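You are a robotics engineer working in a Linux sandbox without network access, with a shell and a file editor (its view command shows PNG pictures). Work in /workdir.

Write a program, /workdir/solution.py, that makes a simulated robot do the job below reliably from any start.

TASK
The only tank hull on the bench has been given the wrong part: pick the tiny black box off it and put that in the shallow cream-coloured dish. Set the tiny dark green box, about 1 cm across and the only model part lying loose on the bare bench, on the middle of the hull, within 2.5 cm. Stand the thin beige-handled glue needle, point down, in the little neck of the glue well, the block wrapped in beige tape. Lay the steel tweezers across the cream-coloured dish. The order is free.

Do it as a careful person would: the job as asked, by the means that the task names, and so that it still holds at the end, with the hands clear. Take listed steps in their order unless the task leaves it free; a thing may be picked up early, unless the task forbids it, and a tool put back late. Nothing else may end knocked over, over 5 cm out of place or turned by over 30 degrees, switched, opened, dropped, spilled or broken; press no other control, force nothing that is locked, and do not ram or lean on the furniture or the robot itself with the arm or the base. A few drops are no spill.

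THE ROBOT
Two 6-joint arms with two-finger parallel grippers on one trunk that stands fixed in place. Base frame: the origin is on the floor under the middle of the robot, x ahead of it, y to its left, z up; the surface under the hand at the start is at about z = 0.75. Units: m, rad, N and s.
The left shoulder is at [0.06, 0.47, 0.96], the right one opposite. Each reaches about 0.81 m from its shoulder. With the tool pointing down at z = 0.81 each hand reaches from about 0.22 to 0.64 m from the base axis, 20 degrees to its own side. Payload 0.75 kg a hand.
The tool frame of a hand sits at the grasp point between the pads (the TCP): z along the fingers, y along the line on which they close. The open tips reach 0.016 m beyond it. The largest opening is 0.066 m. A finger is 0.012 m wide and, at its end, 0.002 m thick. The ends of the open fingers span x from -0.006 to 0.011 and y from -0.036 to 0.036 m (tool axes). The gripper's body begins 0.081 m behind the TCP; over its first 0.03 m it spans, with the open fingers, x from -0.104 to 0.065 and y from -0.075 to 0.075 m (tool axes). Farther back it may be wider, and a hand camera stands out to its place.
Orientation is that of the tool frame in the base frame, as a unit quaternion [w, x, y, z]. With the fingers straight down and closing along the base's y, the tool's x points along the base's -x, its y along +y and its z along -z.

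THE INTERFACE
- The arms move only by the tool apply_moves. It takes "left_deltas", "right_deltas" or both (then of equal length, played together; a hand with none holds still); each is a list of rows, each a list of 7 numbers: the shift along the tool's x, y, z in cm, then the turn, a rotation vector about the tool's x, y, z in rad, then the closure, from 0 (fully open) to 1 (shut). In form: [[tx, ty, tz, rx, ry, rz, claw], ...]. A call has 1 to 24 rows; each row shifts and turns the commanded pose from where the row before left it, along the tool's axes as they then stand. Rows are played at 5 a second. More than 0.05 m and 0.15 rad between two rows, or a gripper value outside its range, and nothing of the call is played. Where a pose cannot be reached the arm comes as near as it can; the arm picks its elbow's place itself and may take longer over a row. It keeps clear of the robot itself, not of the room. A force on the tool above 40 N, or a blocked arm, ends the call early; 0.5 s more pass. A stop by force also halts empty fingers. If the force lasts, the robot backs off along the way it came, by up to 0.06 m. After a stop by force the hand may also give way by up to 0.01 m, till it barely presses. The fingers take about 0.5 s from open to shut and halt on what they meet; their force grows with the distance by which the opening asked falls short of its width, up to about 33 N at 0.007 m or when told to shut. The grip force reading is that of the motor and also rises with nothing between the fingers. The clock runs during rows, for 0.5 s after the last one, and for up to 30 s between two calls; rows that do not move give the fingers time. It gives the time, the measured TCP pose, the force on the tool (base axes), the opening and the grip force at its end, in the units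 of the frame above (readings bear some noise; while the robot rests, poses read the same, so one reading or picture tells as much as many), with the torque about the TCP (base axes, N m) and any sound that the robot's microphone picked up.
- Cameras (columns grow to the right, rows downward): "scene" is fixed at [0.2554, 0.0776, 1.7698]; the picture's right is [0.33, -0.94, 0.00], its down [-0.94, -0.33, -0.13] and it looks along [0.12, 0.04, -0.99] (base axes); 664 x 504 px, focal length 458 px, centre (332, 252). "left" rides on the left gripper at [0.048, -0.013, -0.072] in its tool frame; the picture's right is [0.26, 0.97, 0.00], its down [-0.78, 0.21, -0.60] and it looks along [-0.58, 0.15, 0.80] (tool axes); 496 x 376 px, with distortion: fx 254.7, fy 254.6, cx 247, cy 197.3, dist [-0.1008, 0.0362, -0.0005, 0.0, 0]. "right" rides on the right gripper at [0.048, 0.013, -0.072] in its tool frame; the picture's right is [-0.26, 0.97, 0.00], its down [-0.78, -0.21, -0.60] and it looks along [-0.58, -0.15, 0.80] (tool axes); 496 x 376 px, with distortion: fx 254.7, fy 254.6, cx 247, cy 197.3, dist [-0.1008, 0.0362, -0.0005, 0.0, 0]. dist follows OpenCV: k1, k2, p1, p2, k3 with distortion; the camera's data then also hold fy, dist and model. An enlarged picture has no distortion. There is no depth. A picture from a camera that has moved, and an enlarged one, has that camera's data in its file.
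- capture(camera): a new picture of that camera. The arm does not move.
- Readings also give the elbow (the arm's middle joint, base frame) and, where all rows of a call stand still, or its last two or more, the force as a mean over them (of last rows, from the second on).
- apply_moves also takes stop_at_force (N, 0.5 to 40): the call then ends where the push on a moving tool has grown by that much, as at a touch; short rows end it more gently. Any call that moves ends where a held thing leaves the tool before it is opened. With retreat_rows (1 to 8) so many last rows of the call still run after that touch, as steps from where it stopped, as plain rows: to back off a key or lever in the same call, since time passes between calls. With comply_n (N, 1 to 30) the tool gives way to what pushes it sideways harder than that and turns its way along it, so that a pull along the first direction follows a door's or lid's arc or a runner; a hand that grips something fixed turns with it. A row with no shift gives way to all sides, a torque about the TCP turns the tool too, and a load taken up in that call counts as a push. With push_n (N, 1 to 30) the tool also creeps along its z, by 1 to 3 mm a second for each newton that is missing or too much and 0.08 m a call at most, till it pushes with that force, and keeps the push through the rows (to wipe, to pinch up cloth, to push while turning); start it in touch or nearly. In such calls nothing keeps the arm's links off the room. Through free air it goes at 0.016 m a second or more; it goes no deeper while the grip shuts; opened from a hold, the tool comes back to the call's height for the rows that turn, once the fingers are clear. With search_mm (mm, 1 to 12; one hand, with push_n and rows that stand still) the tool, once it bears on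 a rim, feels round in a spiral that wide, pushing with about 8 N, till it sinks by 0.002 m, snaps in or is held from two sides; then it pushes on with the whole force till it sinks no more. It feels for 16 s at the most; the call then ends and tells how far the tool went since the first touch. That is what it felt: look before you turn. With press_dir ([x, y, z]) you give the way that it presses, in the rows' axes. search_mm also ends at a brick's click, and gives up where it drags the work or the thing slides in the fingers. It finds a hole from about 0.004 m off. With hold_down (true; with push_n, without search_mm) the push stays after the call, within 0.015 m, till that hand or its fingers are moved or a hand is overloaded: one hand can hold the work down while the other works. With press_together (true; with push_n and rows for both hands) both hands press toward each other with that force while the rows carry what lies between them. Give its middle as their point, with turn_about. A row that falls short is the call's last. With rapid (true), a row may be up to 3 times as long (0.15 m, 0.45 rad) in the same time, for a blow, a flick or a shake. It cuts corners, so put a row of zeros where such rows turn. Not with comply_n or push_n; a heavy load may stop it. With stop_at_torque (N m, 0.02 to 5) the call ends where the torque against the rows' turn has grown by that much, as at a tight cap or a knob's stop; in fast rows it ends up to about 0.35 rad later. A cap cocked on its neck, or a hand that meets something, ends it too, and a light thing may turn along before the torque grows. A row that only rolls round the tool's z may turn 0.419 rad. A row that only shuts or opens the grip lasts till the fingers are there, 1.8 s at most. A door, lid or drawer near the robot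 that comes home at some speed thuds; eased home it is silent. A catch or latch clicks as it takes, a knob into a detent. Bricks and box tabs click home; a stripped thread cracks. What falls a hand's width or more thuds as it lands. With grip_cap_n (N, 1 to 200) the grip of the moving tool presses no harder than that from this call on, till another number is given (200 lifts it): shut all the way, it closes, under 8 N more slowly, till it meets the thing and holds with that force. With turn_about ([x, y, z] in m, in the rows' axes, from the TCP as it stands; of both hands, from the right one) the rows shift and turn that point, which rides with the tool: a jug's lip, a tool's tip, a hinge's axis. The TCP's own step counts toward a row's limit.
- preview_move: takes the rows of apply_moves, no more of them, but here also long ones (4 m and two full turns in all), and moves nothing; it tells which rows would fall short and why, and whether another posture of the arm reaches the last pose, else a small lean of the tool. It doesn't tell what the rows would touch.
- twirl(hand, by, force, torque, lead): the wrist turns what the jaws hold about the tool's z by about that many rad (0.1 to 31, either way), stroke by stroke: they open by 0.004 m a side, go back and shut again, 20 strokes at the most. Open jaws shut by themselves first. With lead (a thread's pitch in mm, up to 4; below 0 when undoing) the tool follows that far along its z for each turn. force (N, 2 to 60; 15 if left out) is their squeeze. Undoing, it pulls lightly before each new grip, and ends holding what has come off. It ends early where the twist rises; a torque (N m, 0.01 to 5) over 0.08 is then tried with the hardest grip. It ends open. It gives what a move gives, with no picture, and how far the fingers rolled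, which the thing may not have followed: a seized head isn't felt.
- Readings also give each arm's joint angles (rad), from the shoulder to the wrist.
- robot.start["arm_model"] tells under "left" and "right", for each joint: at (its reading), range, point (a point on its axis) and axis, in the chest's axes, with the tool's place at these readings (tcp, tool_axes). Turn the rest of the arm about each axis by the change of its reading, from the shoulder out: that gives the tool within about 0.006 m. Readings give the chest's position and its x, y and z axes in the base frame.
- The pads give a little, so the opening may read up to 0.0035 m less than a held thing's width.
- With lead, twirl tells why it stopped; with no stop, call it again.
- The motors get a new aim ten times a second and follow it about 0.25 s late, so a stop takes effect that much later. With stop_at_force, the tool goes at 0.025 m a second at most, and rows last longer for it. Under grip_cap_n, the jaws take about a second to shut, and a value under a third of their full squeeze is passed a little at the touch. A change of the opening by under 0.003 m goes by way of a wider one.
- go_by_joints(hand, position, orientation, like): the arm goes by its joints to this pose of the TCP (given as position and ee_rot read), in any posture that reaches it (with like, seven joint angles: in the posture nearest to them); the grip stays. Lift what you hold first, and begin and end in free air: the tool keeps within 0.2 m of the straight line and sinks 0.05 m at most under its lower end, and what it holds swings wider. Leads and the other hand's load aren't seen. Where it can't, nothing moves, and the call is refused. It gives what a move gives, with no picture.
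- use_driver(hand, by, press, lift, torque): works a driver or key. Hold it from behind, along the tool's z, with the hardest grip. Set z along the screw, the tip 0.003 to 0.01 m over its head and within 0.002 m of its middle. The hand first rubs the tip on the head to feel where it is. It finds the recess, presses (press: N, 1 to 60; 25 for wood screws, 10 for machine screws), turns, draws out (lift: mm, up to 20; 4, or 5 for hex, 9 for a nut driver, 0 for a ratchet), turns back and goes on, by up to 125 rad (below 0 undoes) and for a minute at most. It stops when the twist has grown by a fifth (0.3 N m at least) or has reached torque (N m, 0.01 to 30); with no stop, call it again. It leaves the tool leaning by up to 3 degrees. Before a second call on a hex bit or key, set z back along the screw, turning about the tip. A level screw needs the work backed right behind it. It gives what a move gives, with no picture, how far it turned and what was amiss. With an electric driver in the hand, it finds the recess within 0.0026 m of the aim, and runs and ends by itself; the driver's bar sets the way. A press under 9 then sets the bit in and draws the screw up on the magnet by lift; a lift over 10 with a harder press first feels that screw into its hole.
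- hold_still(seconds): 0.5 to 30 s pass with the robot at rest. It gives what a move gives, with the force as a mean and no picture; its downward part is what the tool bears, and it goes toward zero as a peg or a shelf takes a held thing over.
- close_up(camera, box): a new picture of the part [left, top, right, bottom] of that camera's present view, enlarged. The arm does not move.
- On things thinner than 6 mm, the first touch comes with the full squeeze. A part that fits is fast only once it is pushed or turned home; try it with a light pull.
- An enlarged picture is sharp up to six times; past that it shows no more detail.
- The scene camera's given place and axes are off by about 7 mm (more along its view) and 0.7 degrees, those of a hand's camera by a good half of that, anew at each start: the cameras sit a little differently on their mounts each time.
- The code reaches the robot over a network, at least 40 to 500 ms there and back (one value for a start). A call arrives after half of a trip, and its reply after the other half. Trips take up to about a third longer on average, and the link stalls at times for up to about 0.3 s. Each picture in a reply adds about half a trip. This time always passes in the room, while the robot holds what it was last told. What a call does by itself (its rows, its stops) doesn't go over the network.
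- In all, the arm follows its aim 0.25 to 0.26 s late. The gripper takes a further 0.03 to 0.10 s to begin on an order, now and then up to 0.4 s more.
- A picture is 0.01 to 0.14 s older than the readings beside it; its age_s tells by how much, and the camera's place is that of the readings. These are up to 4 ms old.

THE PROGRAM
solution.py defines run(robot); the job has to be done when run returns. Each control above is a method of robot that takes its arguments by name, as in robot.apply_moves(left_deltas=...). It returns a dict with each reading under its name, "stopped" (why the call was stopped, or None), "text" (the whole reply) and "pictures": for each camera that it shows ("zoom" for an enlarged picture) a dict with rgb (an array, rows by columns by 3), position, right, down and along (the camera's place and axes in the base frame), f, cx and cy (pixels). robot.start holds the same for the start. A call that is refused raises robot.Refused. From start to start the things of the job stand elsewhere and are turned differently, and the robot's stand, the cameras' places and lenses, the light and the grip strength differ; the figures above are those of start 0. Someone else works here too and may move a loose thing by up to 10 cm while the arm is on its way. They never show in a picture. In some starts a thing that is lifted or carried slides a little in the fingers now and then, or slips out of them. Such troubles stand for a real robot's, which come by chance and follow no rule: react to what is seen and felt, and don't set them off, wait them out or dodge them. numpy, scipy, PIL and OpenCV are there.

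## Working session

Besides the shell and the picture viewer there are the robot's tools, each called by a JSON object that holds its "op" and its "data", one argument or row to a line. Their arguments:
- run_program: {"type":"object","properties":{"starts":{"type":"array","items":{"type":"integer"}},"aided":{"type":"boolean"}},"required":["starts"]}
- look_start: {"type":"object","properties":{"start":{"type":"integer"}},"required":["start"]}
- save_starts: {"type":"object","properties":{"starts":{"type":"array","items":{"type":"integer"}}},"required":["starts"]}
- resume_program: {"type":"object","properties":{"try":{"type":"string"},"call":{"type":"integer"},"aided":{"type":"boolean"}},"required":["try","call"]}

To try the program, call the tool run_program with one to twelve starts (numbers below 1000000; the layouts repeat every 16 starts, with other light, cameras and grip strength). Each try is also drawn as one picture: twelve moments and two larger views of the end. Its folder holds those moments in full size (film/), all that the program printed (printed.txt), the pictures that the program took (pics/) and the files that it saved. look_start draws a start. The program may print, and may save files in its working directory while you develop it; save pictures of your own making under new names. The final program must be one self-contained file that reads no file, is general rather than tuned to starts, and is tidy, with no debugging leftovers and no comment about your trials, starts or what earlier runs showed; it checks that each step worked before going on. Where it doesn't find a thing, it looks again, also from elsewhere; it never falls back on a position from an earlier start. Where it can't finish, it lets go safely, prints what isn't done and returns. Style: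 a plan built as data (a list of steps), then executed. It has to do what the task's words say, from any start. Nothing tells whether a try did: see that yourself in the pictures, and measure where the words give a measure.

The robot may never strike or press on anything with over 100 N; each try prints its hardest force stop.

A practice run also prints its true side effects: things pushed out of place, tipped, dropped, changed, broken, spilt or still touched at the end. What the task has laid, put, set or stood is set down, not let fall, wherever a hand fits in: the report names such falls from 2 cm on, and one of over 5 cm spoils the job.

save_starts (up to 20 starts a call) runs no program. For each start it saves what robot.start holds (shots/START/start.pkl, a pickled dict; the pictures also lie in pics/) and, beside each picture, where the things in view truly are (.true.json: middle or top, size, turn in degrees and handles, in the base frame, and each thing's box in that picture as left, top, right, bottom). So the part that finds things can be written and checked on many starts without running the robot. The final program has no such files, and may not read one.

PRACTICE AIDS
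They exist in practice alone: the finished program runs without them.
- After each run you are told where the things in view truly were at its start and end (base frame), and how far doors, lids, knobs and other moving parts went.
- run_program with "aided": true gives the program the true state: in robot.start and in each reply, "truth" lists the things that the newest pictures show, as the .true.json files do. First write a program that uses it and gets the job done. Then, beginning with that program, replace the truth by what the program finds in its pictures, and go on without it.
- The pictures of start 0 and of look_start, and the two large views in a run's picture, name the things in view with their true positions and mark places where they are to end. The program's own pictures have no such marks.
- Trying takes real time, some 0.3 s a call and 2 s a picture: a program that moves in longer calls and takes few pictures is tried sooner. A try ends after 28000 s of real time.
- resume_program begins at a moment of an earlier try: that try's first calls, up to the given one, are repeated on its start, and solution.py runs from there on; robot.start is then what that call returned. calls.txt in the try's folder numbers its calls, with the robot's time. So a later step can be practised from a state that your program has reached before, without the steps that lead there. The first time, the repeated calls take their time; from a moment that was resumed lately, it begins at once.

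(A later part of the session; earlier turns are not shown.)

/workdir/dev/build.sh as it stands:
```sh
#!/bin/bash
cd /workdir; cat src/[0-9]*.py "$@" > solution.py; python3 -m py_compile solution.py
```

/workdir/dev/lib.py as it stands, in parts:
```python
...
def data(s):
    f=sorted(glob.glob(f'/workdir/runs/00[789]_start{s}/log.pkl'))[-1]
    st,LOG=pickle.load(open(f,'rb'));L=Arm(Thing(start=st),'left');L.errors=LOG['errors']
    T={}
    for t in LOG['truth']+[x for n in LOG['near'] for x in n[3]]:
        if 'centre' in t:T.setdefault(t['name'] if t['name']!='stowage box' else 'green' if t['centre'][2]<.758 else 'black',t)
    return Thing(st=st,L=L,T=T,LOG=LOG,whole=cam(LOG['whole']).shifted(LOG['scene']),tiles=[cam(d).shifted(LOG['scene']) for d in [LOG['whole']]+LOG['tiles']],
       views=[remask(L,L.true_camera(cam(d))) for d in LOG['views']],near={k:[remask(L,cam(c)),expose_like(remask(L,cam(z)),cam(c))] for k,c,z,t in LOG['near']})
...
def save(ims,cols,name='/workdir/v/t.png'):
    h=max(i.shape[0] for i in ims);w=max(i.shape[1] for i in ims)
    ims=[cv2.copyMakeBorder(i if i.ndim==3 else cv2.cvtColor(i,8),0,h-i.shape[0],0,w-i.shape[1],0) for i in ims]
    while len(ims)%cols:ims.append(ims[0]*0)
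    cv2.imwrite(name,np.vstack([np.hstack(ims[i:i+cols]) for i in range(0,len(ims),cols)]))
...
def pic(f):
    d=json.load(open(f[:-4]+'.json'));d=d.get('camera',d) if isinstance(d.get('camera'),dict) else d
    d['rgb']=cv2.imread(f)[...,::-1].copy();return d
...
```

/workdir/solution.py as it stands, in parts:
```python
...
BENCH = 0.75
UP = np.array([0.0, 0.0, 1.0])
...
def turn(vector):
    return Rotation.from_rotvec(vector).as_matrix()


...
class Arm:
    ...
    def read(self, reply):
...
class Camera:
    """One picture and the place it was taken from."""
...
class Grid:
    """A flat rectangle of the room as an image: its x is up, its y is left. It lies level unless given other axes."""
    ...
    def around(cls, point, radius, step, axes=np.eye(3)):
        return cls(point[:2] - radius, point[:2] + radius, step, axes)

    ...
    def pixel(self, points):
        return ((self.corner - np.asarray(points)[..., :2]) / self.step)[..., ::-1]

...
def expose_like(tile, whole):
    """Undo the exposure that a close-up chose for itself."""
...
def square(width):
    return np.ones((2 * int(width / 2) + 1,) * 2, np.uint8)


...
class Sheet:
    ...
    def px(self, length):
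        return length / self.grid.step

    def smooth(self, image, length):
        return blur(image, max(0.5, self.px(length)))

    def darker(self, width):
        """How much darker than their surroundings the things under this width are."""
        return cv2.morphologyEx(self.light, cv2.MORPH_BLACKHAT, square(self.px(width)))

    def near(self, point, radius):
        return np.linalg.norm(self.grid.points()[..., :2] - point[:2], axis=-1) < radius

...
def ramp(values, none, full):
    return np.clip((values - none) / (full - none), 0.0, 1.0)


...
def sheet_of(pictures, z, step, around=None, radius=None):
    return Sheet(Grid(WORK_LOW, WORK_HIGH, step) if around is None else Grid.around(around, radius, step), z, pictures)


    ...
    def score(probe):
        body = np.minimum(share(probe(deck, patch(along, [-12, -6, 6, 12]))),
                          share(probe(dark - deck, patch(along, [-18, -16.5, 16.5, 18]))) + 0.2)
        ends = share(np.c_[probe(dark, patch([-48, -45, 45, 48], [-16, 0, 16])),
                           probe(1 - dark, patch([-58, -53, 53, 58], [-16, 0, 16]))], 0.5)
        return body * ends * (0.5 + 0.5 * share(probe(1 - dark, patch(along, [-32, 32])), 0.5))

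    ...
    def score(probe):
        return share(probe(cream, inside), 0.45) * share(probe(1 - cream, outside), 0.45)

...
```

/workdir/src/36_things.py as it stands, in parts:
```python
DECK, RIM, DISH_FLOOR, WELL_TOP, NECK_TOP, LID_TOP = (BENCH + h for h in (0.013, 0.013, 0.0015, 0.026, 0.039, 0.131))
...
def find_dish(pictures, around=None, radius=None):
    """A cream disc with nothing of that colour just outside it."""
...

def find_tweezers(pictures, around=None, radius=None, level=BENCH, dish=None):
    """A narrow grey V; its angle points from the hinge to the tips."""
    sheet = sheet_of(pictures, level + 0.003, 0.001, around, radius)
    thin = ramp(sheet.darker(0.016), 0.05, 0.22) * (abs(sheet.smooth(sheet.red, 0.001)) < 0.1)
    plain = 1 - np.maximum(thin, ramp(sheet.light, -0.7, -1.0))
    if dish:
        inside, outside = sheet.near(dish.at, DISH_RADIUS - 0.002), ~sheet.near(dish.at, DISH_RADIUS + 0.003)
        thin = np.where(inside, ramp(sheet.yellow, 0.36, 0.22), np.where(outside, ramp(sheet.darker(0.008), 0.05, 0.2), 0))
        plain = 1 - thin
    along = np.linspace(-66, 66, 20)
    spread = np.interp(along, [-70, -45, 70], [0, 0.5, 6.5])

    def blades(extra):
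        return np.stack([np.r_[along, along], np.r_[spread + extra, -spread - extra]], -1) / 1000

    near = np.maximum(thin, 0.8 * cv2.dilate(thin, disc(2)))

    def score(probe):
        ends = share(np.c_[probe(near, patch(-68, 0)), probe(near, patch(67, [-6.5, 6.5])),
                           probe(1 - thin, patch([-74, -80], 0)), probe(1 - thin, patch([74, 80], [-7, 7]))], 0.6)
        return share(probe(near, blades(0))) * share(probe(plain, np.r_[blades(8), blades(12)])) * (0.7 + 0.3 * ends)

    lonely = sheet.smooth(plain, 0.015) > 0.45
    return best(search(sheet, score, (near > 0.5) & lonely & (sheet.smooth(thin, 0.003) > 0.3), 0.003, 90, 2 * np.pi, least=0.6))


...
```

View /workdir/v/t.png

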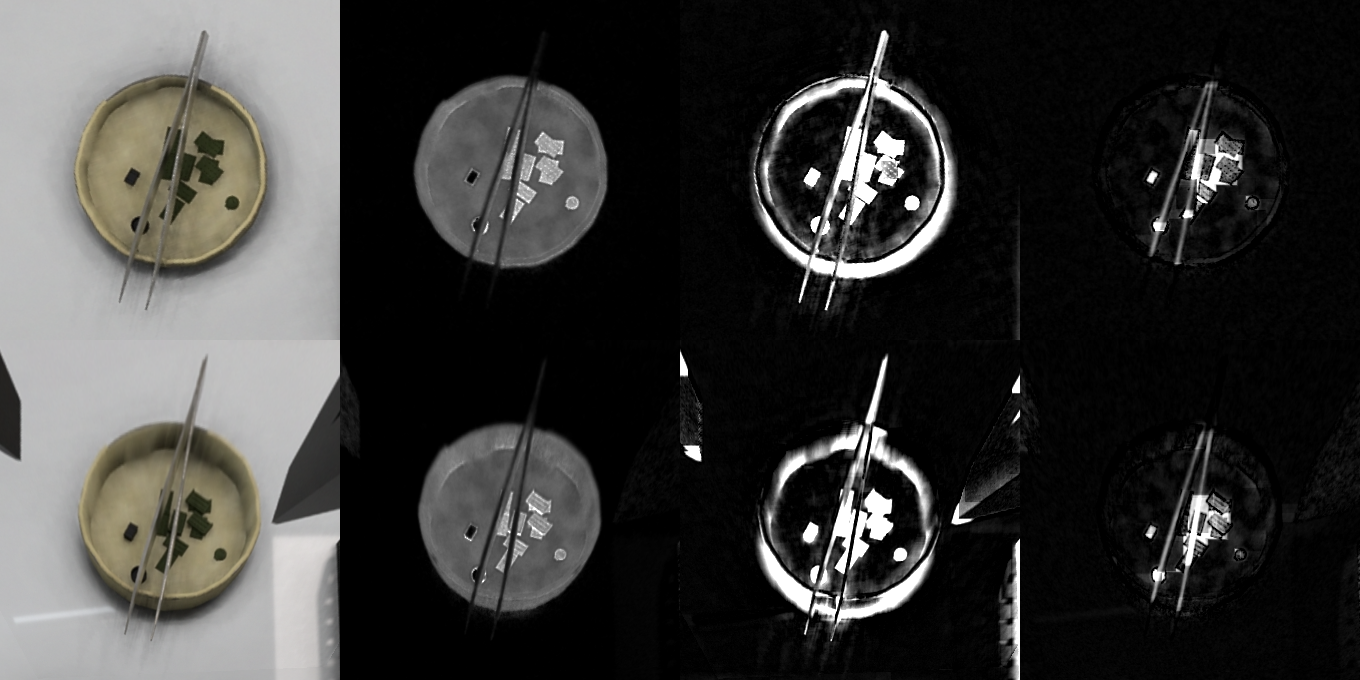

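```bash
cd /workdir; python - <<'E'
T='src/36_things.py'
s=open(T).read()
i,j=s.index('def find_tweezers('),s.index('    def blades(extra)')
s=s[:i]+'''def find_tweezers(pictures, around=None, radius=None, level=BENCH):
    """A narrow V, darker than the bench and greyer than the dish; its angle points from the hinge to the tips."""
    sheet = sheet_of(pictures, level + 0.003, 0.001, around, radius)
    ground = cv2.morphologyEx(sheet.yellow, cv2.MORPH_CLOSE, square(sheet.px(0.012)))
    thin = np.where(ground > 0.25, ramp(ground - sheet.yellow, 0.06, 0.18) * (sheet.yellow < 0.36),
                    ramp(sheet.darker(0.016), 0.05, 0.22) * (abs(sheet.smooth(sheet.red, 0.001)) < 0.1)).astype(np.float32)
    plain = 1 - np.maximum(thin, ramp(sheet.light, -0.7, -1.0) * (ground < 0.25))
    along = np.linspace(-66, 66, 20)
    spread = np.interp(along, [-70, -45, 0, 70], [0, 0.8, 3.3, 6.8])

'''+s[j:]
open(T,'w').write(s)
E
dev/build.sh; cd dev; export OMP_NUM_THREADS=1 OPENBLAS_NUM_THREADS=1; cat > an14.py <<'E'
from lib import *
import solution
old=solution.search
def spy(sheet,*a,**k):
    k['most']=2;k['least']=.3;r=old(sheet,*a,**k);print([(x.at[:2].round(2).tolist(),round(x.score,2)) for x in r],end=' | ');return r
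for names in(['153_scene']+[f'{k}_zoom' for k in range(154,163)],['149_left','150_zoom']):
    p=[Camera(pic(f'/workdir/runs/010_start0/pics/{n}.png')) for n in names];p=[p[0]]+[expose_like(t,p[0]) for t in p[1:]]
    solution.search=old;d=find_dish(p);solution.search=spy
    find_tweezers(p);find_tweezers(p,d.at,.12,RIM);print()
for s in range(16):
    D=data(s);t=time.time();print(s,end=' ');k=find_tweezers(D.tiles);print(round(time.time()-t,1),end=' ')
    if 'steel tweezers' in D.near:find_tweezers(D.near['steel tweezers'],k.at,.19)
    print()
E
python an14.py
```

```text
[([0.5, 0.27], 0.75), ([0.54, -0.06], 0.72)] | [([0.5, 0.27], 0.77), ([0.51, 0.27], 0.69)] | 
[([0.53, 0.29], 0.76), ([0.51, 0.3], 0.73)] | [([0.49, 0.3], 0.79), ([0.52, 0.29], 0.67)] | 
0 [([0.67, 0.19], 0.99), ([0.69, 0.18], 0.83)] | 5.9 [([0.67, 0.19], 0.98), ([0.69, 0.18], 0.82)] | 
1 [([0.63, 0.15], 0.97), ([0.62, 0.15], 0.84)] | 4.1 
2 [([0.6, 0.13], 0.98), ([0.61, 0.12], 0.82)] | 3.8 
3 [([0.65, 0.14], 0.99), ([0.65, 0.13], 0.88)] | 2.9 
4 [([0.65, 0.23], 0.99), ([0.65, 0.25], 0.83)] | 3.2 [([0.65, 0.23], 0.99), ([0.65, 0.25], 0.81)] | 
5 [([0.45, 0.11], 0.98), ([0.47, 0.11], 0.82)] | 5.3 [([0.45, 0.11], 0.96), ([0.42, 0.11], 0.8)] | 
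6 [([0.47, 0.11], 0.99), ([0.49, 0.11], 0.81)] | 4.4 [([0.47, 0.11], 0.99), ([0.49, 0.11], 0.81)] | 
7 [([0.65, 0.14], 0.98), ([0.66, 0.13], 0.81)] | 3.5 [([0.65, 0.14], 0.98), ([0.67, 0.13], 0.8)] | 
8 [([0.65, 0.12], 0.99), ([0.66, 0.13], 0.82)] | 5.2 
9 [([0.63, 0.1], 0.97), ([0.62, 0.09], 0.81)] | 3.9 
10 [([0.65, 0.21], 0.99), ([0.66, 0.22], 0.83)] | 5.8 [([0.65, 0.21], 0.94), ([0.66, 0.22], 0.79)] | 
11 [([0.57, 0.14], 1.0), ([0.57, 0.12], 0.83)] | 4.5 
12 [([0.42, 0.18], 1.0), ([0.58, -0.07], 0.81)] | 3.5 
13 [([0.63, 0.1], 0.99), ([0.61, 0.11], 0.78)] | 5.0 
14 [([0.65, 0.23], 0.99), ([0.57, -0.12], 0.86)] | 4.7 [([0.65, 0.23], 0.95), ([0.67, 0.23], 0.88)] | 
15 [([0.6, 0.15], 0.99), ([0.61, 0.13], 0.8)] | 2.6 [([0.6, 0.15], 0.99), ([0.61, 0.13], 0.96)] | 
```

```bash
cd /workdir/dev; export OMP_NUM_THREADS=1 OPENBLAS_NUM_THREADS=1; cat > an14.py <<'E'
from lib import *
import solution
old=solution.search
def spy(sheet,score,where,*a,**k):
    k['most']=1;k['least']=.05;spy.score=score;r=old(sheet,score,where&sheet.near(d.at,.05),*a,**k);print([(x.at[:2].round(2).tolist(),round(x.score,2)) for x in r],end=' | ');return r
ims=[]
for names in(['153_scene']+[f'{k}_zoom' for k in range(154,163)],['149_left','150_zoom']):
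    p=[Camera(pic(f'/workdir/runs/010_start0/pics/{n}.png')) for n in names];p=[p[0]]+[expose_like(t,p[0]) for t in p[1:]]
    solution.search=old;d=find_dish(p);solution.search=spy
    k=find_tweezers(p,d.at,.12,RIM)
    c=dict(zip(spy.score.__code__.co_freevars,[x.cell_contents for x in spy.score.__closure__]))
    g=Grid.around(d.at,.12,.001)
    for key,ex in(('near',[0]),('plain',[8,12])):
        im=cv2.cvtColor(cv2.resize((c[key]*255).astype(np.uint8),None,fx=2,fy=2,interpolation=0),8)
        for e in ex:
            for x in g.pixel(k.at[:2]+c['blades'](e)@turn(-k.angle*UP)[:2,:2]):cv2.circle(im,tuple((2*x+.5).round().astype(int)),1,(0,0,255),-1)
        ims.append(im)
save(ims,4);print()
for s in range(16):
    D=data(s);solution.search=old;d=find_dish(D.tiles);solution.search=spy;find_tweezers(D.tiles,d.at,.12,RIM)
E
python an14.py
```

```text
[([0.5, 0.27], 0.77)] | [([0.49, 0.3], 0.79)] | 
[([0.51, 0.28], 0.35)] | [([0.45, 0.36], 0.33)] | [([0.42, 0.21], 0.43)] | [([0.43, 0.36], 0.37)] | [([0.55, 0.36], 0.4)] | [([0.57, 0.28], 0.35)] | [([0.45, 0.3], 0.39)] | [([0.58, 0.29], 0.39)] | [([0.63, 0.27], 0.35)] | [([0.49, 0.37], 0.35)] | [([0.41, 0.37], 0.37)] | [([0.57, 0.32], 0.35)] | [([0.49, 0.37], 0.37)] | [([0.46, 0.33], 0.36)] | [([0.45, 0.35], 0.4)] | [([0.43, 0.21], 0.39)] | 
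```

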